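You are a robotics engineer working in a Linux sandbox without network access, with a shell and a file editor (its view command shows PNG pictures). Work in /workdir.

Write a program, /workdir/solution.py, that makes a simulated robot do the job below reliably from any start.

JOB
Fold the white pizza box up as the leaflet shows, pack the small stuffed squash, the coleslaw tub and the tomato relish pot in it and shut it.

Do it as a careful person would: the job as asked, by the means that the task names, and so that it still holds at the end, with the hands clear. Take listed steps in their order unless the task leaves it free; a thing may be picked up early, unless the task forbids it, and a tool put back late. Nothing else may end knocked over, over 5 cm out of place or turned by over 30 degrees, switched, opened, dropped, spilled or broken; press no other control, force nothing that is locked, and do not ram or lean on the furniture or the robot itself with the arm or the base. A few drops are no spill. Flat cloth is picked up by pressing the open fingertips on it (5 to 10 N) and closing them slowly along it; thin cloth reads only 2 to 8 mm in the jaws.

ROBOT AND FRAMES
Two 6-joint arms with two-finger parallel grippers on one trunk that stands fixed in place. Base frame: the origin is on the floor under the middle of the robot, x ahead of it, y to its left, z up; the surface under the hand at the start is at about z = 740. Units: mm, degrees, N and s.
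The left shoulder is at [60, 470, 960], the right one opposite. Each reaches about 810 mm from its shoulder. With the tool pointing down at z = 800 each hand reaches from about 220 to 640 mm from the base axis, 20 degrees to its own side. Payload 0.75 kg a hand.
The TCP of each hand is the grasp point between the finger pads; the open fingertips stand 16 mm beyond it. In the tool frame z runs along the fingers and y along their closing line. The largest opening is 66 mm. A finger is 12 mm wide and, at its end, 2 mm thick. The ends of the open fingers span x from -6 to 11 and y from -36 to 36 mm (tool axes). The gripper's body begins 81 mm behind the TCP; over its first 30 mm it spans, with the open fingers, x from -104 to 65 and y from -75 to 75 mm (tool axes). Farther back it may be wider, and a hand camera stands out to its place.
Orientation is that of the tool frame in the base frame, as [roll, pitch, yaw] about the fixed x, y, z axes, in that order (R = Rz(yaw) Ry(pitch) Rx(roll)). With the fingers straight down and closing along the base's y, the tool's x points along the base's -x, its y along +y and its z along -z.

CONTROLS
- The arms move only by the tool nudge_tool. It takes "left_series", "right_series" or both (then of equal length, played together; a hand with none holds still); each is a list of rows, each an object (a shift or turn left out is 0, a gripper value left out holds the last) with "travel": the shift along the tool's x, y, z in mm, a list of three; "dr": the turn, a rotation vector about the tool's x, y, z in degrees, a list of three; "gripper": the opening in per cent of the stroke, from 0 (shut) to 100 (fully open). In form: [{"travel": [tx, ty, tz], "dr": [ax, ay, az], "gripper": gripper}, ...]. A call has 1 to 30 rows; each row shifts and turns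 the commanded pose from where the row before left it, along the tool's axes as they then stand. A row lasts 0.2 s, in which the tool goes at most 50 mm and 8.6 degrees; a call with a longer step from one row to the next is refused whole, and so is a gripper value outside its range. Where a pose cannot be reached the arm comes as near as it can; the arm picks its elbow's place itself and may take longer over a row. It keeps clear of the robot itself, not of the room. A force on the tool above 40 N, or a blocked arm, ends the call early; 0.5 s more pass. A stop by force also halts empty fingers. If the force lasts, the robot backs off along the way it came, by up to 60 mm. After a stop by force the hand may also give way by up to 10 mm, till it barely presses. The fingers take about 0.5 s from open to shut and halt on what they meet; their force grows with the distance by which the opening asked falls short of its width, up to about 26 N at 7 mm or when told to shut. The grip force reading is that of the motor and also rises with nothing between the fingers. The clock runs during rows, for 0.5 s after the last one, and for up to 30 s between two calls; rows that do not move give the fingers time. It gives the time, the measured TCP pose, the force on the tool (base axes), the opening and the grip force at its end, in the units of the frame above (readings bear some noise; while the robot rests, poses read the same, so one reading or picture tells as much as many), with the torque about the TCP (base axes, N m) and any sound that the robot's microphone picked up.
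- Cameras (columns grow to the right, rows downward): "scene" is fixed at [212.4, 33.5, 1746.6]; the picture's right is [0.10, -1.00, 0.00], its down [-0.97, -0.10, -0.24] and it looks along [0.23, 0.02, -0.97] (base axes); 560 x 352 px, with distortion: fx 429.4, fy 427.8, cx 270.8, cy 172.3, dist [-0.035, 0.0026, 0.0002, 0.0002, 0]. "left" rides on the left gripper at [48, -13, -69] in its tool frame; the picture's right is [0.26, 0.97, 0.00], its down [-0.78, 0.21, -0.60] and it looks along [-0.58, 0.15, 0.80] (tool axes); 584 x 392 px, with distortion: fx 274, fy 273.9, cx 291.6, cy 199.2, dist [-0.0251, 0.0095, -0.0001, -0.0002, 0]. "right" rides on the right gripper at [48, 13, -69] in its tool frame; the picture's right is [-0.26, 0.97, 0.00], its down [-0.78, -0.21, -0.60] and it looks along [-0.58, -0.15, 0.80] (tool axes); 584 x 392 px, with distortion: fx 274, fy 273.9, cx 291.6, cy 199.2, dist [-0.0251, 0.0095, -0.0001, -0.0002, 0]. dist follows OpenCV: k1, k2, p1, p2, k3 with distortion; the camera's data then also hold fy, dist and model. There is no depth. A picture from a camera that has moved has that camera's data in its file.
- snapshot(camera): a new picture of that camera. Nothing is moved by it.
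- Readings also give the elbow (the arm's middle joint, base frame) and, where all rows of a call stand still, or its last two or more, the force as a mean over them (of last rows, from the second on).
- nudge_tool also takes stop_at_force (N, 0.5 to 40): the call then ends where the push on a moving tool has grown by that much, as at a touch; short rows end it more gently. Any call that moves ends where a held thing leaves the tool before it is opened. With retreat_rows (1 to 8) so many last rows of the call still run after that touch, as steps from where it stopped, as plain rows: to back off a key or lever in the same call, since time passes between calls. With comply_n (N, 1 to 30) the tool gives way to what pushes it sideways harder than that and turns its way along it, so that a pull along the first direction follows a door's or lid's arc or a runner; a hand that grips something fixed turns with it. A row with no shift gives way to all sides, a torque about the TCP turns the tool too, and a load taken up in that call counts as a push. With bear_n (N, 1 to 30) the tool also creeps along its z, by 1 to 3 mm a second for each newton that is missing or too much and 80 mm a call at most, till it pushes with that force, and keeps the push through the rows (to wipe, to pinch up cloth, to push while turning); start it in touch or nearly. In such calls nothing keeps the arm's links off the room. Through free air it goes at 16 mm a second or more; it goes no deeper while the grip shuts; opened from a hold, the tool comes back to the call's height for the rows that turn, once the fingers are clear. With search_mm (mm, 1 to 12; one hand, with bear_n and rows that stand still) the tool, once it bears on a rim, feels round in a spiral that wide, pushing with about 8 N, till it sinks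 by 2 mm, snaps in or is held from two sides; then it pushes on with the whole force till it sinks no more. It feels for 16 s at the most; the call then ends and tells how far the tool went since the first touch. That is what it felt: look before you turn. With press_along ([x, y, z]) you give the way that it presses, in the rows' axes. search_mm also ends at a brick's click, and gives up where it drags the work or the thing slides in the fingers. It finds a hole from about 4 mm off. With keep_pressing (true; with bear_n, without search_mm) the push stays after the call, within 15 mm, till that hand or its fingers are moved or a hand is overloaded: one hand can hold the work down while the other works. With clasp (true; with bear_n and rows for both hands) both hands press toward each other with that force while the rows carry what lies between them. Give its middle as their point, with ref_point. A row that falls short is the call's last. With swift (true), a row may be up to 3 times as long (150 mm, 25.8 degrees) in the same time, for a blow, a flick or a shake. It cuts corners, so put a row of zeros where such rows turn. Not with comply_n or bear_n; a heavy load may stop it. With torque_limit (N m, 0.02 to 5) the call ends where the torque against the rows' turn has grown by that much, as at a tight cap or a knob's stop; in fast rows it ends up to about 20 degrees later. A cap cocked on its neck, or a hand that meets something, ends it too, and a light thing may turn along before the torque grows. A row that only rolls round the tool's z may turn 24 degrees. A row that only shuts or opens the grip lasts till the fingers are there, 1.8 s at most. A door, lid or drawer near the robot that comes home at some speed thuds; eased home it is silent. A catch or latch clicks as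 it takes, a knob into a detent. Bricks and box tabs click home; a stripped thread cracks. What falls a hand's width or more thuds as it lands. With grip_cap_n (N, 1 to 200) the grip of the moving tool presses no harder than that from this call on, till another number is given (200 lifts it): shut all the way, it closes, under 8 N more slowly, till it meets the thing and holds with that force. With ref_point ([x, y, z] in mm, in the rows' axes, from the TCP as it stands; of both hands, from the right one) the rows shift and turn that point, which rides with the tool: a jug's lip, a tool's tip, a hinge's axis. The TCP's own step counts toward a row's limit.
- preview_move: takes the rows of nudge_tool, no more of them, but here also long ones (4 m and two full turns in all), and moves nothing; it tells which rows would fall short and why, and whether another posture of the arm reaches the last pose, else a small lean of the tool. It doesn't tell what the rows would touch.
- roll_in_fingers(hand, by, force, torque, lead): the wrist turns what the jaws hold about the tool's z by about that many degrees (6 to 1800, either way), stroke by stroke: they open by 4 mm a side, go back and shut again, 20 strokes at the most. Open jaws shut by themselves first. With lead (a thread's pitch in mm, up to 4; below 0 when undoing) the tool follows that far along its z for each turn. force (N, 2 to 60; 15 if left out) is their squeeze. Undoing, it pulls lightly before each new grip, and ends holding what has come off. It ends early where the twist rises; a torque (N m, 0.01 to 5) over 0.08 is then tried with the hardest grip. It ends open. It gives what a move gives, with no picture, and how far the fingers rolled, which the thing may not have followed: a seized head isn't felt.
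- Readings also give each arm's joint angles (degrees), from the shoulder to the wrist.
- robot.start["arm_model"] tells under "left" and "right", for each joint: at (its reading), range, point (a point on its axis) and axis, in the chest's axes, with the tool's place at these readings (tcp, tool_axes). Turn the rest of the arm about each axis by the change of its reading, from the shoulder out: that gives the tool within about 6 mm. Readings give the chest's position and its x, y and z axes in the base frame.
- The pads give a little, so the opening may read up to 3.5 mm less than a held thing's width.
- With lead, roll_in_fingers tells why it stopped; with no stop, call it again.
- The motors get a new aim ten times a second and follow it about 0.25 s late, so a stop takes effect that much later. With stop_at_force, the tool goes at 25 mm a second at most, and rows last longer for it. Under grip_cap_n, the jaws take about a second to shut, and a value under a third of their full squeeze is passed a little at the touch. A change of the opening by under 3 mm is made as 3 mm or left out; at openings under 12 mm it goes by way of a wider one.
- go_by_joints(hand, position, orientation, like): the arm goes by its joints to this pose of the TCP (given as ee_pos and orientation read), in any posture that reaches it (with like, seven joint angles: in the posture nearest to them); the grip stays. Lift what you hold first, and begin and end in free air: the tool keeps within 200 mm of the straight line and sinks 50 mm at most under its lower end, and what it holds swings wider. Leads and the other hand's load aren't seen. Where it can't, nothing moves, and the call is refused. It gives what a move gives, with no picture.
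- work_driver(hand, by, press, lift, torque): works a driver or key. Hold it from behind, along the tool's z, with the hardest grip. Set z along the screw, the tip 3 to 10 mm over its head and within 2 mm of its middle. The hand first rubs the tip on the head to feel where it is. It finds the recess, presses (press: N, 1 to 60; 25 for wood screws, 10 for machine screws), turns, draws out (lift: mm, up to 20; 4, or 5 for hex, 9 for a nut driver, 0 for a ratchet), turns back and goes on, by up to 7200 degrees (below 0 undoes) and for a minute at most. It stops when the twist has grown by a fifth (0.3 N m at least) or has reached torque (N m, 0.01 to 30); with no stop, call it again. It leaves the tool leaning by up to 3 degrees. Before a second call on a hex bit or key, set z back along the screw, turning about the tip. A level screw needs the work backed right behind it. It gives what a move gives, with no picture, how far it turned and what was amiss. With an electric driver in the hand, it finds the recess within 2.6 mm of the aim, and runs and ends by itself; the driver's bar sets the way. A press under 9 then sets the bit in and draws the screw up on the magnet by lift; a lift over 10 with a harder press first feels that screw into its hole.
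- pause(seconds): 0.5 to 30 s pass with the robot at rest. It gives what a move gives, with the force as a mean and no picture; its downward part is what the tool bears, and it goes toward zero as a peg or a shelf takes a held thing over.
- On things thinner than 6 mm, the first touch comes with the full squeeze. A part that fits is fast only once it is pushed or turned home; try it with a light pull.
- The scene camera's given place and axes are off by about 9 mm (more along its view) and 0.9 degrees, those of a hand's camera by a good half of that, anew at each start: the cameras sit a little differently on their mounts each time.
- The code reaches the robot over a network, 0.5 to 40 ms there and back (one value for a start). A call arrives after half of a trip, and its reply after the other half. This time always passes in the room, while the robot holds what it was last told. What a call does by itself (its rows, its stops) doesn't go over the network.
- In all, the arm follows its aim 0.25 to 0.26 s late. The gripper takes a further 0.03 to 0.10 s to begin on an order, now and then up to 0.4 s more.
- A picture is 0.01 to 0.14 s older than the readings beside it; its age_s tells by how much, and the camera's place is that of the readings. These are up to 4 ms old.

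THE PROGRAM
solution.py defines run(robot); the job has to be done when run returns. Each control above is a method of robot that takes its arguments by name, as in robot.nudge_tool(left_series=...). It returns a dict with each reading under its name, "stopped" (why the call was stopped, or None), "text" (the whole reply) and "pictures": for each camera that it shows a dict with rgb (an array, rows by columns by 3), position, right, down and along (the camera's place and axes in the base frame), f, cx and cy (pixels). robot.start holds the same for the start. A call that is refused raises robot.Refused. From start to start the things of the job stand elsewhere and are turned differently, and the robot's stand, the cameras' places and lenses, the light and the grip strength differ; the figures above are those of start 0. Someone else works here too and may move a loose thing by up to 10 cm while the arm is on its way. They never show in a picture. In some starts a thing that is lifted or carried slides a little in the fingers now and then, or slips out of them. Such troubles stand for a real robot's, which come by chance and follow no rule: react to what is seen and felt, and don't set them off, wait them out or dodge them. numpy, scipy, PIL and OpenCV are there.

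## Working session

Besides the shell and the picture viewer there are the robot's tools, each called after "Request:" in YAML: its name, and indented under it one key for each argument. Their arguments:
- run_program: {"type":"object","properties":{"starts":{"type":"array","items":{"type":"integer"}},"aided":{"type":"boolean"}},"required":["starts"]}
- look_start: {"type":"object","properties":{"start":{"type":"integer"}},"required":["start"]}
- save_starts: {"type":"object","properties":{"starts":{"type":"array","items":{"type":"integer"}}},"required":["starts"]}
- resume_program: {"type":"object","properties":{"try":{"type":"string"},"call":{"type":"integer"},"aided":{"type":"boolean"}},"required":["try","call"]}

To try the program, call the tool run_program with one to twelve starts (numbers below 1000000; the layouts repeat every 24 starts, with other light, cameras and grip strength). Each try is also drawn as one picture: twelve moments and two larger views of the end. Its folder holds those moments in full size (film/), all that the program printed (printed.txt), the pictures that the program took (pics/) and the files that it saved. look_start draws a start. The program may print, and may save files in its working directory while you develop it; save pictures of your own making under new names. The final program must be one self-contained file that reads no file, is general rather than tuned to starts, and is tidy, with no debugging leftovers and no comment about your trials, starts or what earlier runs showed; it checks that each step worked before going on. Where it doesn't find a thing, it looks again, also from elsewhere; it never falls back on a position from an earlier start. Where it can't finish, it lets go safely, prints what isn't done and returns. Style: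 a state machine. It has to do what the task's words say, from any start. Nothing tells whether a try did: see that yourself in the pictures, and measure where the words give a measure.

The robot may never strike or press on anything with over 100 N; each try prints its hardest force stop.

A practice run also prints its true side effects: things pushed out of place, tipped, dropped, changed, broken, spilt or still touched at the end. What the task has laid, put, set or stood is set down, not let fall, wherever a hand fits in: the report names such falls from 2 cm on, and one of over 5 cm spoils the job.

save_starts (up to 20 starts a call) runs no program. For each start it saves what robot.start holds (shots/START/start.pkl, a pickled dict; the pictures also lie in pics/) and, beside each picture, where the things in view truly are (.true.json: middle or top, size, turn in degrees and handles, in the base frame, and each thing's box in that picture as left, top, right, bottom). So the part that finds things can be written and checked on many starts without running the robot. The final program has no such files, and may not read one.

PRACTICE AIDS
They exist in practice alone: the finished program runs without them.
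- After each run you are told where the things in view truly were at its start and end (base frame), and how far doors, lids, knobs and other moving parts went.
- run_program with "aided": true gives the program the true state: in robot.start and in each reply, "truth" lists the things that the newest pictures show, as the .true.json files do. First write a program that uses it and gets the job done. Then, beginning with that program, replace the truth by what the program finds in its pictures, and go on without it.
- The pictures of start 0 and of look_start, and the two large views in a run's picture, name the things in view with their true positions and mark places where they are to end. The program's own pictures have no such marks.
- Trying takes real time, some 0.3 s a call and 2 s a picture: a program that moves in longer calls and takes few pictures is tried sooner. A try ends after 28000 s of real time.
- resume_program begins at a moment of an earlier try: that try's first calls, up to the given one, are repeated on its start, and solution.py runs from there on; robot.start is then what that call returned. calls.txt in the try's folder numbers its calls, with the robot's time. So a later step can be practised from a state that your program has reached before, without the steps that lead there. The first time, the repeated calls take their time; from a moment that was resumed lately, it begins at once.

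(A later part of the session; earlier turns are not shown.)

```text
truly, at the start (base frame, mm): white pizza box middle [411.0, -48.0, 741.0], turned -157.0 degrees; small stuffed squash middle [504.0, 229.0, 768.0], turned -86.0 degrees; white pizza box inside top [412.0, -50.0, 743.0], turned -157.0 degrees; coleslaw tub middle [385.0, 221.0, 769.0], turned -86.0 degrees; tomato relish pot middle [308.0, 216.0, 765.0], turned -86.0 degrees; cherry cheese board middle [430.0, 224.0, 745.0], turned -86.0 degrees; white pizza box right front ear middle [252.0, 7.0, 741.0], turned to -0.0 degrees (shut 90.0, open 0.0); white pizza box right side middle [295.0, -97.0, 741.0], turned to 0.0 degrees (shut 90.0, open 0.0); white pizza box front wall middle [368.0, 54.0, 741.0], turned to -0.0 degrees (shut 90.0, open 0.0); white pizza box inner wall middle [347.0, 105.0, 741.0], turned to -0.0 degrees (shut 90.0, open 0.0); white pizza box wall top middle [357.0, 80.0, 741.0], turned to -0.0 degrees (shut 90.0, open 0.0); white pizza box right back ear middle [338.0, -199.0, 741.0], turned to 0.0 degrees (shut 90.0, open 0.0); white pizza box left front ear middle [484.0, 104.0, 741.0], turned to -0.0 degrees (shut 90.0, open 0.0); white pizza box back wall middle [454.0, -151.0, 741.0], turned to -0.0 degrees (shut 90.0, open 0.0); white pizza box left side middle [528.0, 0.0, 741.0], turned to 0.0 degrees (shut 90.0, open 0.0); white pizza box right lid wing middle [390.0, -297.0, 741.0], turned to 0.0 degrees (shut 90.0, open 0.0)
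truly, at the end (base frame, mm): white pizza box middle [386.0, -158.0, 741.0], turned 115.0 degrees; small stuffed squash middle [368.0, -116.0, 761.0], turned -65.0 degrees; white pizza box inside top [385.0, -159.0, 743.0], turned 115.0 degrees; coleslaw tub middle [426.0, -185.0, 762.0], turned 141.0 degrees; tomato relish pot middle [366.0, -214.0, 758.0], turned -136.0 degrees; white pizza box left back ear middle [346.0, -259.0, 766.0], turned to 98.5 degrees (shut 90.0, open 0.0); checked napkin middle [553.0, -704.0, 760.0], its own corners [[645.0, -662.0, 741.0], [606.0, -754.0, 741.0], [567.0, -821.0, 756.0], [454.0, -583.0, 741.0]], 30% lying open; white pizza box left lid wing middle [425.0, -248.0, 770.0], turned to 87.8 degrees (shut 90.0, open 0.0); white pizza box left side middle [429.0, -251.0, 766.0], turned to 89.4 degrees (shut 90.0, open 0.0); white pizza box back wall middle [307.0, -195.0, 766.0], turned to 89.7 degrees (shut 90.0, open 0.0); cherry cheese board middle [430.0, 224.0, 745.0], turned -86.0 degrees; white pizza box lid middle [381.0, -161.0, 789.0], turned to 91.2 degrees (shut 90.0, open 0.0)
truly, parts that move: white pizza box right front ear turns from 90 (shut) to 0 (open) degrees: -0 at the start, -7 to 123.3 on the way, 89.6 at the end; white pizza box right side turns from 90 (shut) to 0 (open) degrees: 0 at the start, 0 to 139.4 on the way, 89.8 at the end; white pizza box front wall turns from 90 (shut) to 0 (open) degrees: -0 at the start, -0.2 to 90.6 on the way, 89.4 at the end; white pizza box inner wall turns from 90 (shut) to 0 (open) degrees: -0 at the start, -2.3 to 103.1 on the way, 88.2 at the end; white pizza box wall top turns from 90 (shut) to 0 (open) degrees: -0 at the start, -0 to 152.3 on the way, 91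 at the end; white pizza box right back ear turns from 90 (shut) to 0 (open) degrees: 0 at the start, -7.2 to 166.5 on the way, 97.3 at the end; white pizza box left front ear turns from 90 (shut) to 0 (open) degrees: -0 at the start, -27.8 to 121.4 on the way, 89.6 at the end; white pizza box back wall turns from 90 (shut) to 0 (open) degrees: -0 at the start, -1.3 to 90.8 on the way, 89.7 at the end

start 19: the program ran to its end; ended at 1038 s after 630 calls; force stops 0; side effects: none; picture: runs/099_start19/film.png
truly, at the start (base frame, mm): white pizza box middle [415.0, -232.0, 741.0], turned 174.0 degrees; small stuffed squash middle [536.0, 75.0, 768.0], turned -94.0 degrees; white pizza box inside top [415.0, -233.0, 743.0], turned 174.0 degrees; coleslaw tub middle [416.0, 84.0, 769.0], turned -94.0 degrees; tomato relish pot middle [339.0, 89.0, 765.0], turned -94.0 degrees; white pizza box right side middle [290.0, -219.0, 741.0], turned to 0.0 degrees (shut 90.0, open 0.0); white pizza box front wall middle [426.0, -121.0, 741.0], turned to -0.0 degrees (shut 90.0, open 0.0); white pizza box right front ear middle [301.0, -107.0, 741.0], turned to -0.0 degrees (shut 90.0, open 0.0); white pizza box wall top middle [429.0, -93.0, 741.0], turned to -0.0 degrees (shut 90.0, open 0.0); white pizza box back wall middle [404.0, -342.0, 741.0], turned to -0.0 degrees (shut 90.0, open 0.0); white pizza box right back ear middle [279.0, -329.0, 741.0], turned to 0.0 degrees (shut 90.0, open 0.0); white pizza box inner wall middle [432.0, -66.0, 741.0], turned to -0.0 degrees (shut 90.0, open 0.0); cherry cheese board middle [461.0, 81.0, 745.0], turned -94.0 degrees; white pizza box left side middle [541.0, -244.0, 741.0], turned to 0.0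 degrees (shut 90.0, open 0.0); white pizza box left front ear middle [552.0, -132.0, 741.0], turned to -0.0 degrees (shut 90.0, open 0.0); white pizza box left back ear middle [530.0, -354.0, 741.0], turned to 0.0 degrees (shut 90.0, open 0.0)
truly, at the end (base frame, mm): white pizza box middle [372.0, -158.0, 741.0], turned 116.0 degrees; small stuffed squash middle [345.0, -119.0, 761.0], turned 116.0 degrees; white pizza box inside top [370.0, -159.0, 743.0], turned 116.0 degrees; coleslaw tub middle [416.0, -182.0, 762.0], turned 179.0 degrees; tomato relish pot middle [352.0, -213.0, 758.0], turned 68.0 degrees; white pizza box left back ear middle [332.0, -259.0, 765.0], turned to 96.9 degrees (shut 90.0, open 0.0); white pizza box left lid wing middle [412.0, -247.0, 769.0], turned to 88.0 degrees (shut 90.0, open 0.0); white pizza box left side middle [416.0, -249.0, 766.0], turned to 91.0 degrees (shut 90.0, open 0.0); white pizza box back wall middle [294.0, -196.0, 766.0], turned to 89.2 degrees (shut 90.0, open 0.0); white pizza box lid middle [367.0, -160.0, 788.0], turned to 92.7 degrees (shut 90.0, open 0.0)
truly, parts that move: white pizza box right side turns from 90 (shut) to 0 (open) degrees: 0 at the start, 0 to 146.9 on the way, 89.9 at the end; white pizza box front wall turns from 90 (shut) to 0 (open) degrees: -0 at the start, -0.2 to 90.7 on the way, 89.4 at the end; white pizza box right front ear turns from 90 (shut) to 0 (open) degrees: -0 at the start, -24.9 to 123.9 on the way, 89.6 at the end; white pizza box wall top turns from 90 (shut) to 0 (open) degrees: -0 at the start, -0 to 142.1 on the way, 90.6 at the end; white pizza box back wall turns from 90 (shut) to 0 (open) degrees: -0 at the start, -0.7 to 90.7 on the way, 89.2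 at the end; white pizza box right back ear turns from 90 (shut) to 0 (open) degrees: 0 at the start, -25.3 to 172 on the way, 101 at the end; white pizza box inner wall turns from 90 (shut) to 0 (open) degrees: -0 at the start, -2.1 to 99.8 on the way, 88.6 at the end; white pizza box left side turns from 90 (shut) to 0 (open) degrees: 0 at the start, 0 to 147.3 on the way, 91 at the end

start 20: the program ran to its end; ended at 1131 s after 731 calls; force stops 1, the hardest at 40 N; side effects: none; picture: runs/099_start20/film.png
truly, at the start (base frame, mm): white pizza box middle [437.0, -44.0, 741.0], turned 169.0 degrees; small stuffed squash middle [580.0, 238.0, 768.0], turned -88.0 degrees; white pizza box inside top [436.0, -46.0, 743.0], turned 169.0 degrees; coleslaw tub middle [460.0, 233.0, 769.0], turned -88.0 degrees; tomato relish pot middle [383.0, 230.0, 765.0], turned -88.0 degrees; white pizza box right side middle [313.0, -20.0, 741.0], turned to -0.0 degrees (shut 90.0, open 0.0); white pizza box right back ear middle [292.0, -129.0, 741.0], turned to 0.0 degrees (shut 90.0, open 0.0); white pizza box right front ear middle [334.0, 90.0, 741.0], turned to -0.0 degrees (shut 90.0, open 0.0); white pizza box back wall middle [415.0, -154.0, 741.0], turned to -0.0 degrees (shut 90.0, open 0.0); cherry cheese board middle [505.0, 235.0, 745.0], turned -88.0 degrees; white pizza box front wall middle [458.0, 65.0, 741.0], turned to -0.0 degrees (shut 90.0, open 0.0); white pizza box wall top middle [463.0, 92.0, 741.0], turned to -0.0 degrees (shut 90.0, open 0.0); white pizza box inner wall middle [468.0, 119.0, 741.0], turned to -0.0 degrees (shut 90.0, open 0.0); white pizza box right lid wing middle [281.0, -239.0, 741.0], turned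 to 0.0 degrees (shut 90.0, open 0.0); white pizza box left side middle [560.0, -68.0, 741.0], turned to 0.0 degrees (shut 90.0, open 0.0); white pizza box lid middle [395.0, -258.0, 741.0], turned to -0.0 degrees (shut 90.0, open 0.0)
truly, at the end (base frame, mm): white pizza box middle [428.0, -122.0, 741.0], turned 120.0 degrees; small stuffed squash middle [395.0, -90.0, 761.0], turned 121.0 degrees; white pizza box inside top [427.0, -123.0, 743.0], turned 120.0 degrees; coleslaw tub middle [468.0, -142.0, 762.0], turned -166.0 degrees; tomato relish pot middle [415.0, -176.0, 758.0], turned 129.0 degrees; white pizza box left back ear middle [397.0, -226.0, 766.0], turned to 97.8 degrees (shut 90.0, open 0.0); cherry cheese board middle [505.0, 235.0, 745.0], turned -88.0 degrees; checked napkin middle [653.0, -705.0, 760.0], its own corners [[745.0, -662.0, 741.0], [706.0, -754.0, 741.0], [667.0, -821.0, 756.0], [554.0, -583.0, 741.0]], 30% lying open; white pizza box left side middle [479.0, -210.0, 766.0], turned to 90.3 degrees (shut 90.0, open 0.0)
truly, parts that move: white pizza box right side turns from 90 (shut) to 0 (open) degrees: -0 at the start, -0 to 144 on the way, 90.9 at the end; white pizza box right back ear turns from 90 (shut) to 0 (open) degrees: 0 at the start, -17.9 to 167.1 on the way, 96.7 at the end; white pizza box right front ear turns from 90 (shut) to 0 (open) degrees: -0 at the start, -17.6 to 127 on the way, 89.6 at the end; white pizza box back wall turns from 90 (shut) to 0 (open) degrees: -0 at the start, -0.7 to 90.7 on the way, 90.7 at the end; white pizza box front wall turns from 90 (shut) to 0 (open) degrees: -0 at the start, -0.2 to 90.5 on the way, 89.5 at the end; white pizza box wall top turns from 90 (shut) to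 0 (open) degrees: -0 at the start, -0.1 to 140.9 on the way, 81.9 at the end; white pizza box inner wall turns from 90 (shut) to 0 (open) degrees: -0 at the start, -2 to 101.4 on the way, 97.2 at the end; white pizza box right lid wing turns from 90 (shut) to 0 (open) degrees: 0 at the start, 0 to 94.8 on the way, 88 at the end

start 21: the program ran to its end; ended at 1115 s after 708 calls; force stops 0; side effects: none; picture: runs/099_start21/film.png
truly, at the start (base frame, mm): white pizza box middle [404.0, -35.0, 741.0], turned -174.0 degrees; small stuffed squash middle [460.0, 242.0, 768.0], turned 96.0 degrees; white pizza box inside top [404.0, -37.0, 743.0], turned -174.0 degrees; coleslaw tub middle [579.0, 255.0, 769.0], turned 96.0 degrees; tomato relish pot middle [656.0, 263.0, 765.0], turned 96.0 degrees; white pizza box right side middle [279.0, -49.0, 741.0], turned to 0.0 degrees (shut 90.0, open 0.0); white pizza box front wall middle [393.0, 75.0, 741.0], turned to -0.0 degrees (shut 90.0, open 0.0); white pizza box inner wall middle [387.0, 130.0, 741.0], turned to -0.0 degrees (shut 90.0, open 0.0); white pizza box back wall middle [416.0, -146.0, 741.0], turned to -0.0 degrees (shut 90.0, open 0.0); white pizza box right front ear middle [267.0, 63.0, 741.0], turned to -0.0 degrees (shut 90.0, open 0.0); white pizza box right back ear middle [290.0, -159.0, 741.0], turned to 0.0 degrees (shut 90.0, open 0.0); cherry cheese board middle [535.0, 250.0, 745.0], turned 96.0 degrees; white pizza box wall top middle [390.0, 103.0, 741.0], turned to -0.0 degrees (shut 90.0, open 0.0); white pizza box left side middle [530.0, -22.0, 741.0], turned to 0.0 degrees (shut 90.0, open 0.0); white pizza box left front ear middle [518.0,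 90.0, 741.0], turned to -0.0 degrees (shut 90.0, open 0.0); white pizza box left back ear middle [541.0, -132.0, 741.0], turned to 0.0 degrees (shut 90.0, open 0.0)
truly, at the end (base frame, mm): white pizza box middle [404.0, -128.0, 741.0], turned 121.0 degrees; small stuffed squash middle [380.0, -89.0, 761.0], turned 120.0 degrees; white pizza box inside top [402.0, -129.0, 743.0], turned 121.0 degrees; coleslaw tub middle [450.0, -149.0, 762.0], turned -30.0 degrees; tomato relish pot middle [393.0, -179.0, 758.0], turned -13.0 degrees; checked napkin middle [553.0, -704.0, 760.0], its own corners [[645.0, -662.0, 741.0], [606.0, -754.0, 741.0], [567.0, -821.0, 756.0], [454.0, -583.0, 741.0]], 30% lying open; white pizza box left back ear middle [375.0, -233.0, 766.0], turned to 99.0 degrees (shut 90.0, open 0.0); white pizza box left side middle [456.0, -215.0, 766.0], turned to 89.2 degrees (shut 90.0, open 0.0); white pizza box back wall middle [330.0, -173.0, 766.0], turned to 90.5 degrees (shut 90.0, open 0.0); cherry cheese board middle [535.0, 250.0, 745.0], turned 96.0 degrees
truly, parts that move: white pizza box right side turns from 90 (shut) to 0 (open) degrees: 0 at the start, 0 to 145.6 on the way, 90.1 at the end; white pizza box front wall turns from 90 (shut) to 0 (open) degrees: -0 at the start, -0.2 to 90.6 on the way, 89.5 at the end; white pizza box inner wall turns from 90 (shut) to 0 (open) degrees: -0 at the start, -2.1 to 108.7 on the way, 97.3 at the end; white pizza box back wall turns from 90 (shut) to 0 (open) degrees: -0 at the start, -0.7 to 90.8 on the way, 90.5 at the end; white pizza box right front ear turns from 90 (shut) to 0 (open) degrees: -0 at the start, -21.6 to 128.7 on the way, 89.6 at the end; white pizza box right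 back ear turns from 90 (shut) to 0 (open) degrees: 0 at the start, -21.9 to 172 on the way, 100.5 at the end; white pizza box wall top turns from 90 (shut) to 0 (open) degrees: -0 at the start, -0 to 132.8 on the way, 81.8 at the end; white pizza box left side turns from 90 (shut) to 0 (open) degrees: 0 at the start, 0 to 146.3 on the way, 89.2 at the end

start 23: the program ran to its end; ended at 1461 s after 869 calls; force stops 0; side effects: none; picture: runs/099_start23/film.png
truly, at the start (base frame, mm): white pizza box middle [456.0, -147.0, 741.0], turned -172.0 degrees; small stuffed squash middle [536.0, 212.0, 768.0], turned -81.0 degrees; white pizza box inside top [456.0, -149.0, 743.0], turned -172.0 degrees; coleslaw tub middle [417.0, 194.0, 769.0], turned -81.0 degrees; tomato relish pot middle [341.0, 183.0, 765.0], turned -81.0 degrees; white pizza box right side middle [331.0, -164.0, 741.0], turned to 0.0 degrees (shut 90.0, open 0.0); cherry cheese board middle [462.0, 201.0, 745.0], turned -81.0 degrees; white pizza box right front ear middle [316.0, -52.0, 741.0], turned to -0.0 degrees (shut 90.0, open 0.0); white pizza box inner wall middle [434.0, 18.0, 741.0], turned to -0.0 degrees (shut 90.0, open 0.0); white pizza box right back ear middle [345.0, -274.0, 741.0], turned to 0.0 degrees (shut 90.0, open 0.0); white pizza box wall top middle [437.0, -10.0, 741.0], turned to -0.0 degrees (shut 90.0, open 0.0); white pizza box front wall middle [441.0, -37.0, 741.0], turned to -0.0 degrees (shut 90.0, open 0.0); white pizza box back wall middle [470.0, -258.0, 741.0], turned to -0.0 degrees (shut 90.0, open 0.0); white pizza box right lid wing middle [369.0, -381.0, 741.0], turned to 0.0 degrees (shut 90.0, open 0.0); white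 pizza box left side middle [581.0, -131.0, 741.0], turned to 0.0 degrees (shut 90.0, open 0.0); white pizza box left front ear middle [566.0, -19.0, 741.0], turned to -0.0 degrees (shut 90.0, open 0.0)
truly, at the end (base frame, mm): white pizza box middle [436.0, -133.0, 741.0], turned 121.0 degrees; small stuffed squash middle [407.0, -99.0, 761.0], turned 122.0 degrees; white pizza box inside top [435.0, -134.0, 743.0], turned 121.0 degrees; coleslaw tub middle [483.0, -152.0, 762.0], turned -138.0 degrees; tomato relish pot middle [424.0, -193.0, 758.0], turned 141.0 degrees; white pizza box left back ear middle [406.0, -237.0, 766.0], turned to 98.7 degrees (shut 90.0, open 0.0); white pizza box left side middle [488.0, -220.0, 766.0], turned to 89.7 degrees (shut 90.0, open 0.0); white pizza box back wall middle [362.0, -177.0, 766.0], turned to 90.7 degrees (shut 90.0, open 0.0)
truly, parts that move: white pizza box right side turns from 90 (shut) to 0 (open) degrees: 0 at the start, 0 to 144 on the way, 89.8 at the end; white pizza box right front ear turns from 90 (shut) to 0 (open) degrees: -0 at the start, -17.6 to 124.1 on the way, 89.6 at the end; white pizza box inner wall turns from 90 (shut) to 0 (open) degrees: -0 at the start, -2.1 to 102.7 on the way, 97.6 at the end; white pizza box right back ear turns from 90 (shut) to 0 (open) degrees: 0 at the start, -17.9 to 170.8 on the way, 99.8 at the end; white pizza box wall top turns from 90 (shut) to 0 (open) degrees: -0 at the start, -0.1 to 133 on the way, 81.4 at the end; white pizza box front wall turns from 90 (shut) to 0 (open) degrees: -0 at the start, -0.2 to 90.5 on the way, 89.5 at the end; white pizza box back wall turns from 90 (shut) to 0 (open) degrees: -0 at the start, -1.3 to 90.8 on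 the way, 90.7 at the end; white pizza box right lid wing turns from 90 (shut) to 0 (open) degrees: 0 at the start, 0 to 94 on the way, 87.8 at the end

start 27: the program ran to its end; ended at 1124 s after 699 calls; force stops 0; side effects: none; picture: runs/099_start27/film.png
truly, at the start (base frame, mm): white pizza box middle [396.0, -75.0, 741.0], turned 169.0 degrees; small stuffed squash middle [540.0, 224.0, 768.0], turned -95.0 degrees; white pizza box inside top [396.0, -76.0, 743.0], turned 169.0 degrees; coleslaw tub middle [420.0, 234.0, 769.0], turned -95.0 degrees; tomato relish pot middle [343.0, 241.0, 765.0], turned -95.0 degrees; white pizza box right side middle [273.0, -50.0, 741.0], turned to 0.0 degrees (shut 90.0, open 0.0); white pizza box front wall middle [418.0, 35.0, 741.0], turned to -0.0 degrees (shut 90.0, open 0.0); white pizza box right front ear middle [294.0, 60.0, 741.0], turned to -0.0 degrees (shut 90.0, open 0.0); white pizza box wall top middle [423.0, 62.0, 741.0], turned to -0.0 degrees (shut 90.0, open 0.0); white pizza box back wall middle [375.0, -184.0, 741.0], turned to -0.0 degrees (shut 90.0, open 0.0); white pizza box right back ear middle [251.0, -159.0, 741.0], turned to 0.0 degrees (shut 90.0, open 0.0); white pizza box inner wall middle [429.0, 89.0, 741.0], turned to -0.0 degrees (shut 90.0, open 0.0); white pizza box left side middle [520.0, -99.0, 741.0], turned to 0.0 degrees (shut 90.0, open 0.0); white pizza box left front ear middle [542.0, 11.0, 741.0], turned to -0.0 degrees (shut 90.0, open 0.0); white pizza box left back ear middle [499.0, -207.0, 741.0], turned to 0.0 degrees (shut 90.0, open 0.0); white pizza box lid middle [354.0, -288.0, 741.0], turned to -0.0 degrees (shut 90.0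, open 0.0)
truly, at the end (base frame, mm): white pizza box middle [418.0, -118.0, 741.0], turned 126.0 degrees; small stuffed squash middle [392.0, -80.0, 761.0], turned -54.0 degrees; white pizza box inside top [416.0, -119.0, 743.0], turned 126.0 degrees; coleslaw tub middle [465.0, -135.0, 762.0], turned 94.0 degrees; tomato relish pot middle [410.0, -172.0, 758.0], turned 143.0 degrees; white pizza box left back ear middle [398.0, -224.0, 765.0], turned to 99.7 degrees (shut 90.0, open 0.0); checked napkin middle [603.0, -705.0, 760.0], its own corners [[695.0, -662.0, 741.0], [656.0, -754.0, 741.0], [617.0, -821.0, 756.0], [505.0, -582.0, 741.0]], 30% lying open; cherry cheese board middle [465.0, 230.0, 745.0], turned -95.0 degrees; white pizza box back wall middle [348.0, -169.0, 766.0], turned to 90.6 degrees (shut 90.0, open 0.0); white pizza box left side middle [477.0, -200.0, 766.0], turned to 91.1 degrees (shut 90.0, open 0.0)
truly, parts that move: white pizza box right side turns from 90 (shut) to 0 (open) degrees: 0 at the start, 0 to 143.9 on the way, 90.9 at the end; white pizza box front wall turns from 90 (shut) to 0 (open) degrees: -0 at the start, -0.2 to 90.6 on the way, 89.5 at the end; white pizza box right front ear turns from 90 (shut) to 0 (open) degrees: -0 at the start, -17.1 to 122.1 on the way, 89.6 at the end; white pizza box wall top turns from 90 (shut) to 0 (open) degrees: -0 at the start, -0.1 to 137 on the way, 81.6 at the end; white pizza box back wall turns from 90 (shut) to 0 (open) degrees: -0 at the start, -0.9 to 90.7 on the way, 90.6 at the end; white pizza box right back ear turns from 90 (shut) to 0 (open) degrees: 0 at the start, -17.4 to 163 on the way, 95.6 at the end; white pizza box inner wall turns from 90 (shut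) to 0 (open) degrees: -0 at the start, -2.6 to 101.9 on the way, 97.4 at the end; white pizza box left side turns from 90 (shut) to 0 (open) degrees: 0 at the start, 0 to 146.5 on the way, 91.1 at the end

start 46: the program ran to its end; ended at 1148 s after 713 calls; force stops 3, the hardest at 40 N; side effects: none; picture: runs/099_start46/film.png
truly, at the start (base frame, mm): white pizza box middle [312.0, -291.0, 741.0], turned 178.0 degrees; small stuffed squash middle [462.0, 81.0, 768.0], turned -65.0 degrees; white pizza box inside top [311.0, -293.0, 743.0], turned 178.0 degrees; coleslaw tub middle [353.0, 31.0, 769.0], turned -65.0 degrees; tomato relish pot middle [283.0, -1.0, 765.0], turned -65.0 degrees; white pizza box left back ear middle [433.0, -407.0, 741.0], turned to 0.0 degrees (shut 90.0, open 0.0); white pizza box back wall middle [308.0, -403.0, 741.0], turned to -0.0 degrees (shut 90.0, open 0.0); white pizza box left side middle [438.0, -296.0, 741.0], turned to 0.0 degrees (shut 90.0, open 0.0); cherry cheese board middle [394.0, 50.0, 745.0], turned -65.0 degrees; white pizza box left lid wing middle [420.0, -516.0, 741.0], turned to 0.0 degrees (shut 90.0, open 0.0); pizza box leaflet middle [615.0, -340.0, 873.0], turned -87.0 degrees; white pizza box lid middle [304.0, -509.0, 741.0], turned to 0.0 degrees (shut 90.0, open 0.0); white pizza box inner wall middle [318.0, -125.0, 741.0], turned to -0.0 degrees (shut 90.0, open 0.0); white pizza box wall top middle [317.0, -152.0, 741.0], turned to -0.0 degrees (shut 90.0, open 0.0); white pizza box right back ear middle [182.0, -398.0, 741.0], turned to 0.0 degrees (shut 90.0, open 0.0); white pizza box left front ear middle [442.0, -184.0, 741.0], turned to -0.0 degrees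 (shut 90.0, open 0.0)
truly, at the end (base frame, mm): white pizza box middle [342.0, -201.0, 741.0], turned 107.0 degrees; small stuffed squash middle [310.0, -168.0, 761.0], turned 112.0 degrees; white pizza box inside top [340.0, -201.0, 743.0], turned 107.0 degrees; coleslaw tub middle [378.0, -238.0, 762.0], turned 72.0 degrees; tomato relish pot middle [311.0, -260.0, 758.0], turned 111.0 degrees; white pizza box left lid wing middle [369.0, -295.0, 771.0], turned to 87.7 degrees (shut 90.0, open 0.0); white pizza box left side middle [372.0, -298.0, 766.0], turned to 89.3 degrees (shut 90.0, open 0.0); white pizza box left back ear middle [288.0, -296.0, 766.0], turned to 97.9 degrees (shut 90.0, open 0.0); pizza box leaflet middle [616.0, -341.0, 873.0], turned -87.0 degrees; white pizza box back wall middle [259.0, -227.0, 766.0], turned to 90.1 degrees (shut 90.0, open 0.0); white pizza box lid middle [337.0, -202.0, 790.0], turned to 90.4 degrees (shut 90.0, open 0.0); white pizza box wall top middle [422.0, -176.0, 790.0], turned to 91.0 degrees (shut 90.0, open 0.0); checked napkin middle [503.0, -854.0, 760.0], its own corners [[595.0, -812.0, 741.0], [556.0, -904.0, 741.0], [517.0, -971.0, 756.0], [404.0, -733.0, 741.0]], 30% lying open; white pizza box lid flap middle [410.0, -180.0, 769.0], turned to 102.9 degrees (shut 90.0, open 0.0); white pizza box inner wall middle [418.0, -177.0, 766.0], turned to 88.2 degrees (shut 90.0, open 0.0); white pizza box front wall middle [425.0, -175.0, 766.0], turned to 89.4 degrees (shut 90.0, open 0.0)
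truly, parts that move: white pizza box left back ear turns from 90 (shut) to 0 (open) degrees: 0 at the start, -14.7 to 167.2 on the way, 97.9 at the end; white pizza box back wall turns from 90 (shut) to 0 (open) degrees: -0 at the start, -1.6 to 90.5 on the way, 90.1 at the end; white pizza box left side turns from 90 (shut) to 0 (open) degrees: 0 at the start, 0 to 143 on the way, 89.3 at the end; white pizza box left lid wing turns from 90 (shut) to 0 (open) degrees: 0 at the start, 0 to 94.3 on the way, 87.7 at the end; white pizza box lid turns from 90 (shut) to 0 (open) degrees: 0 at the start, -0.6 to 90.4 on the way, 90.4 at the end; white pizza box inner wall turns from 90 (shut) to 0 (open) degrees: -0 at the start, -2.7 to 105.3 on the way, 88.2 at the end; white pizza box wall top turns from 90 (shut) to 0 (open) degrees: -0 at the start, -0 to 141 on the way, 91 at the end; white pizza box right back ear turns from 90 (shut) to 0 (open) degrees: 0 at the start, -22.4 to 169.5 on the way, 90 at the end

start 32: the program ran to its end; ended at 1197 s after 740 calls; force stops 0; side effects: none; picture: runs/099_start32/film.png
truly, at the start (base frame, mm): white pizza box middle [327.0, -151.0, 741.0], turned -150.0 degrees; small stuffed squash middle [446.0, 137.0, 768.0], turned -95.0 degrees; white pizza box inside top [328.0, -153.0, 743.0], turned -150.0 degrees; coleslaw tub middle [326.0, 146.0, 769.0], turned -95.0 degrees; tomato relish pot middle [249.0, 152.0, 765.0], turned -95.0 degrees; cherry cheese board middle [371.0, 143.0, 745.0], turned -95.0 degrees; white pizza box back wall middle [383.0, -248.0, 741.0], turned to -0.0 degrees (shut 90.0, open 0.0); white pizza box left side middle [436.0, -88.0, 741.0], turned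 to 0.0 degrees (shut 90.0, open 0.0); white pizza box left back ear middle [492.0, -184.0, 741.0], turned to 0.0 degrees (shut 90.0, open 0.0); white pizza box front wall middle [271.0, -55.0, 741.0], turned to -0.0 degrees (shut 90.0, open 0.0); white pizza box right side middle [218.0, -215.0, 741.0], turned to 0.0 degrees (shut 90.0, open 0.0); white pizza box left front ear middle [379.0, 9.0, 741.0], turned to -0.0 degrees (shut 90.0, open 0.0); white pizza box right back ear middle [274.0, -310.0, 741.0], turned to 0.0 degrees (shut 90.0, open 0.0); white pizza box lid middle [436.0, -339.0, 741.0], turned to 0.0 degrees (shut 90.0, open 0.0); white pizza box wall top middle [257.0, -31.0, 741.0], turned to -0.0 degrees (shut 90.0, open 0.0); white pizza box left lid wing middle [538.0, -284.0, 741.0], turned to 0.0 degrees (shut 90.0, open 0.0)
truly, at the end (base frame, mm): white pizza box middle [374.0, -163.0, 741.0], turned 117.0 degrees; small stuffed squash middle [347.0, -127.0, 761.0], turned 117.0 degrees; white pizza box inside top [373.0, -164.0, 743.0], turned 117.0 degrees; coleslaw tub middle [418.0, -188.0, 762.0], turned 138.0 degrees; tomato relish pot middle [353.0, -211.0, 758.0], turned -106.0 degrees; white pizza box left back ear middle [337.0, -265.0, 766.0], turned to 97.7 degrees (shut 90.0, open 0.0); white pizza box left side middle [420.0, -254.0, 766.0], turned to 89.3 degrees (shut 90.0, open 0.0); checked napkin middle [503.0, -805.0, 760.0], its own corners [[595.0, -762.0, 741.0], [556.0, -854.0, 741.0], [517.0, -921.0, 756.0], [404.0, -683.0, 741.0]], 30% lying open; white pizza box back wall middle [297.0, -202.0, 766.0], turned to 89.8 degrees (shut 90.0, open 0.0); white pizza box lid middle [370.0, -165.0, 789.0], turned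 to 90.9 degrees (shut 90.0, open 0.0)
truly, parts that move: white pizza box back wall turns from 90 (shut) to 0 (open) degrees: -0 at the start, -1.3 to 91.3 on the way, 89.8 at the end; white pizza box left side turns from 90 (shut) to 0 (open) degrees: 0 at the start, 0 to 148.5 on the way, 89.3 at the end; white pizza box left back ear turns from 90 (shut) to 0 (open) degrees: 0 at the start, -29.4 to 167.5 on the way, 97.7 at the end; white pizza box front wall turns from 90 (shut) to 0 (open) degrees: -0 at the start, -0.2 to 90.5 on the way, 89.4 at the end; white pizza box right side turns from 90 (shut) to 0 (open) degrees: 0 at the start, 0 to 146.4 on the way, 90.9 at the end; white pizza box left front ear turns from 90 (shut) to 0 (open) degrees: -0 at the start, -28.9 to 120.8 on the way, 89.6 at the end; white pizza box right back ear turns from 90 (shut) to 0 (open) degrees: 0 at the start, -24.2 to 172 on the way, 101.1 at the end; white pizza box lid turns from 90 (shut) to 0 (open) degrees: 0 at the start, -0.4 to 90.9 on the way, 90.9 at the end

start 33: the program ran to its end; ended at 1072 s after 649 calls; force stops 1, the hardest at 40 N; side effects: none; picture: runs/099_start33/film.png
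truly, at the start (base frame, mm): white pizza box middle [440.0, -197.0, 741.0], turned 166.0 degrees; small stuffed squash middle [475.0, 66.0, 768.0], turned -94.0 degrees; white pizza box inside top [439.0, -198.0, 743.0], turned 166.0 degrees; coleslaw tub middle [355.0, 74.0, 769.0], turned -94.0 degrees; tomato relish pot middle [279.0, 79.0, 765.0], turned -94.0 degrees; white pizza box right side middle [317.0, -166.0, 741.0], turned to 0.0 degrees (shut 90.0, open 0.0); white pizza box right back ear middle [291.0, -273.0, 741.0], turned to 0.0 degrees (shut 90.0, open 0.0); white pizza box back wall middle [413.0, -305.0, 741.0], turned to -0.0 degrees (shut 90.0, open 0.0); cherry cheese board middle [400.0, 71.0, 745.0], turned -94.0 degrees; white pizza box right front ear middle [345.0, -57.0, 741.0], turned to -0.0 degrees (shut 90.0, open 0.0); white pizza box front wall middle [467.0, -89.0, 741.0], turned to -0.0 degrees (shut 90.0, open 0.0); white pizza box wall top middle [474.0, -62.0, 741.0], turned to -0.0 degrees (shut 90.0, open 0.0); white pizza box right lid wing middle [273.0, -382.0, 741.0], turned to 0.0 degrees (shut 90.0, open 0.0); white pizza box lid middle [387.0, -407.0, 741.0], turned to 0.0 degrees (shut 90.0, open 0.0); white pizza box left side middle [562.0, -227.0, 741.0], turned to 0.0 degrees (shut 90.0, open 0.0); white pizza box left back ear middle [535.0, -335.0, 741.0], turned to 0.0 degrees (shut 90.0, open 0.0)
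truly, at the end (base frame, mm): white pizza box middle [369.0, -177.0, 741.0], turned 120.0 degrees; small stuffed squash middle [340.0, -143.0, 761.0], turned 120.0 degrees; white pizza box inside top [368.0, -178.0, 743.0], turned 120.0 degrees; coleslaw tub middle [414.0, -201.0, 762.0], turned 55.0 degrees; tomato relish pot middle [355.0, -233.0, 758.0], turned 32.0 degrees; white pizza box left back ear middle [337.0, -282.0, 766.0], turned to 96.1 degrees (shut 90.0, open 0.0); white pizza box left lid wing middle [416.0, -263.0, 771.0], turned to 87.7 degrees (shut 90.0, open 0.0); white pizza box left side middle [420.0, -266.0, 766.0], turned to 89.2 degrees (shut 90.0, open 0.0); white pizza box back wall middle [294.0, -220.0, 766.0], turned to 90.1 degrees (shut 90.0, open 0.0); white pizza box lid middle [365.0, -180.0, 790.0], turned to 90.2 degrees (shut 90.0, open 0.0); pizza box leaflet middle [688.0, -350.0, 873.0], turned -94.0 degrees
truly, parts that move: white pizza box right side turns from 90 (shut) to 0 (open) degrees: 0 at the start, 0 to 146.1 on the way, 89.9 at the end; white pizza box right back ear turns from 90 (shut) to 0 (open) degrees: 0 at the start, -23.1 to 172 on the way, 99.9 at the end; white pizza box back wall turns from 90 (shut) to 0 (open) degrees: -0 at the start, -1.3 to 91 on the way, 90.1 at the end; white pizza box right front ear turns from 90 (shut) to 0 (open) degrees: -0 at the start, -22.8 to 124.1 on the way, 89.6 at the end; white pizza box front wall turns from 90 (shut) to 0 (open) degrees: -0 at the start, -0.2 to 90.5 on the way, 89.4 at the end; white pizza box wall top turns from 90 (shut) to 0 (open) degrees: -0 at the start, -0.1 to 131 on the way, 89.3 at the end; white pizza box right lid wing turns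 from 90 (shut) to 0 (open) degrees: 0 at the start, 0 to 93.5 on the way, 87.9 at the end; white pizza box lid turns from 90 (shut) to 0 (open) degrees: 0 at the start, -0.4 to 90.2 on the way, 90.2 at the end
```

```bash
cd /workdir; cp -r src src_099; python3 sum.py 099 | cut -c1-260
```

```text
0  SURVEY|0  SIDES|18 >D388,-153,-5 fs 14|40 fs 34|54 fs 33 74|70 fs 86|86 >S422,-176,-18 ns 14|110 ns 35|126 ns 73|141 ns 87|156  EARS|156 Orb|167 Orb|177 Orb|188 >S373,-214,-8 Orb|208  ROLL|208 wt Sh 14|222 wt 14 25|237 wt 25 43|251 wt 43 81 81|268  FRONT|26
  END call 666 t 1074 cpu 52 ns=90 fs=90 nfe=90 ffe=90 nbe=101 fbe=100 fw=90 wt=82 iw=97 bw=90 l=91 nw=88 fwg=88 fl=103
6  SURVEY|0  SIDES|18 fs 15|32 fs 32|48 fs 71|63 fs 86|79 >S436,-211,-26 ns 14|103 ns 32|118 ns 69|134 ns 86|150  EARS|150 Orb S40 S40|160 Orb S40|168 Orb|177 Orb|186 Orb|196  ROLL|196 >S391,-196,15 wt 14|219 wt 14 21|234 wt 21 25|248 wt 25 40|263 wt 40 77 77|
  END call 670 t 1103 cpu 54 ns=91 fs=91 nfe=90 ffe=90 nbe=100 fbe=98 fw=89 wt=84 iw=95 bw=91 l=92 nw=88 fwg=88 fl=103
16  SURVEY|0  SIDES|17 fs 17|32 fs 29|48 fs 71|64 fs 87|79 >S420,-107,-25 ns 15|103 ns 34|119 ns 70|135 ns 87|149  EARS|149 Orb S40|158 Orb S40|168 Orb S40|177 Orb|188 >S318,-176,6 Orb|207 Orb|218  ROLL|218 wt 14|233 wt 14 27|249 wt 27 27 43|263 wt 43 ? 78 78|
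  END call 661 t 1059 cpu 55 ns=91 fs=90 nfe=90 ffe=90 nbe=92 fbe=99 fw=89 wt=85 iw=94 bw=90 l=91 nw=88 fwg=88 fl=103
19  SURVEY|0  SIDES|18 fs 16|32 fs 32|48 fs 73|63 fs 87|79 >S418,-211,-17 ns 17|102 ns 35|116 ns 73|130 ns 87|146  EARS|146 Orb|155 Orb|165 Orb|174 >S383,-236,3 Orb|191  ROLL|191 wt 16 16|209 wt 25|225 wt 25 40|239 wt 40 78 78|256  FRONT|256 fw 17|271 fw ? 32|
  END call 630 t 1038 cpu 44 ns=90 fs=91 nfe=90 ffe=90 nbe=101 fbe=97 fw=89 wt=91 iw=89 bw=89 l=93 nw=88 fwg=88 fl=103
20  SURVEY|0  SIDES|18 >D424,-220,-10 fs 15|39 fs 34|55 fs 73|71 fs 86|86 >S464,-253,-35 ns 12|109 ns 32|124 ns 69|138 ns 85|152  EARS|152 Orb|163 Orb|172 Orb|182 Orb|192  ROLL|192 >S444,-156,35 wt 14|214 wt 14 24|230 wt 24 31|245 wt 31 79 79|264  FRONT|264 fw
  END call 731 t 1131 cpu 51 ns=91 fs=90 nfe=90 ffe=90 nbe=97 fbe=98 fw=90 wt=82 iw=97 bw=91 l=92 nw=88 fwg=88 fl=103
21  SURVEY|0  SIDES|18 >D368,-195,6 fs 8[est 14]|41 fs 8[est 14] 29|56 fs 68|72 fs 86|87 >S412,-168,-19 ns 14|111 ns 32|127 ns 71|143 ns 86|159  EARS|159 Orb|170 Orb|180 Orb|191 >S329,-176,2 Orb|209  ROLL|209 wt 12 12|226 wt 22|241 wt 22 26|255 wt 26 36|270 wt
  END call 708 t 1115 cpu 55 ns=90 fs=89 nfe=90 ffe=90 nbe=100 fbe=99 fw=90 wt=82 iw=97 bw=90 l=90 nw=88 fwg=88 fl=103
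23  SURVEY|0  SIDES|18 >D395,-186,8 fs 14|40 fs 34|56 fs 72|71 fs 87|86 >S467,-157,-35 ns 14|109 ns 29|125 ns 68|141 ns 85|156  EARS|156 Orb|166 Orb|176 Orb|186 >S417,-321,-14 Orb|204  ROLL|204 wt 14|219 wt 14 24|235 wt 24 32|249 wt 32 74 74|267  FRONT|267 fw 
  END call 869 t 1461 cpu 66 ns=90 fs=90 nfe=90 ffe=90 nbe=100 fbe=99 fw=90 wt=81 iw=98 bw=91 l=92 nw=88 fwg=88 fl=103
27  SURVEY|0  SIDES|18 fs 15|33 fs Sh 34|49 fs 70|65 fs 87|80 >S452,-246,-32 ns 16|103 ns 34|119 ns 70|133 ns 85|147  EARS|147 Orb|158 Orb|169 Orb|179 Orb|190  ROLL|190 >S457,-201,39 wt 14|214 wt 14 23|228 wt 23 33|243 wt 33 77 77|261  FRONT|261 fw 15|275 fw 3
  END call 699 t 1124 cpu 53 ns=91 fs=91 nfe=90 ffe=90 nbe=96 fbe=100 fw=90 wt=82 iw=97 bw=91 l=92 nw=88 fwg=88 fl=102
32  SURVEY|0  SIDES|18 >D361,-169,30 fs 16|40 fs 38|54 >D474,-405,28 >D399,-182,22 >D356,-161,23 >D361,-181,25 ns!2 "a move fell short"|86 >D483,-403,27 >D363,-185,22 >D364,-136,28 >D468,-407,28 ns!17 13|129 >D359,-163,24 >D358,-160,28 >D461,-411,28 >D359,-166
  END call 740 t 1197 cpu 57 ns=91 fs=89 nfe=90 ffe=90 nbe=101 fbe=98 fw=89 wt=91 iw=88 bw=90 l=91 nw=88 fwg=88 fl=103
33  SURVEY|0  SIDES|18 ns 16|34 ns 36|48 ns 73|63 ns 86|77 >S376,-198,-4 fs 16|100 fs 37|115 fs 75|131 fs 87|147  EARS|147 Orb|156 Orb|167 >S437,-229,-25 Orb S40|184 Orb|194 Orb|204  ROLL|204 >S398,-245,-3 wt 16 16|228 wt 27 27|245 wt 40|259 wt 40 73|276  FRON
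  END call 649 t 1072 cpu 50 ns=90 fs=89 nfe=90 ffe=90 nbe=100 fbe=96 fw=89 wt=89 iw=90 bw=90 l=90 nw=88 fwg=88 fl=103
37  SURVEY|0  SIDES|18 >D375,-189,23 ns 14|39 ns 34|54 ns 71|69 ns 82|83 >S409,-190,-12 fs 14|107 fs 34|122 fs 74|137 fs 88|152  EARS|152 Orb|161 Orb|171 Orb|180 >S390,-202,39 Orb|197  ROLL|197 wt 16 16|213 wt 16 30|229 wt 30 78 78|248  FRONT|248 fw 16|263 fw 
  END call 629 t 1014 cpu 50 ns=90 fs=89 nfe=90 ffe=90 nbe=97 fbe=98 fw=89 wt=91 iw=88 bw=90 l=91 nw=88 fwg=88 fl=103
46  SURVEY|0  SIDES|16 fs!16 16|30 >D317,-286,-2 fs!17 28|52 >D317,-267,-2 fs!19 66|74 fs!20 84|89 >D396,-274,-2 S40 S40 >D401,-332,-1 S40 >D402,-371,-1 ns!17 13|126 ns!16 32|140 ns!16 71|155 ns!15 86|169  EARS|169 >S377,-240,-2 >S357,-325,-14 >S298,-259,7 >S3
  END call 713 t 1148 cpu 54 ns=91 fs=89 nfe=90 ffe=90 nbe=90 fbe=98 fw=89 wt=91 iw=88 bw=90 l=90 nw=88 fwg=88 fl=103
```

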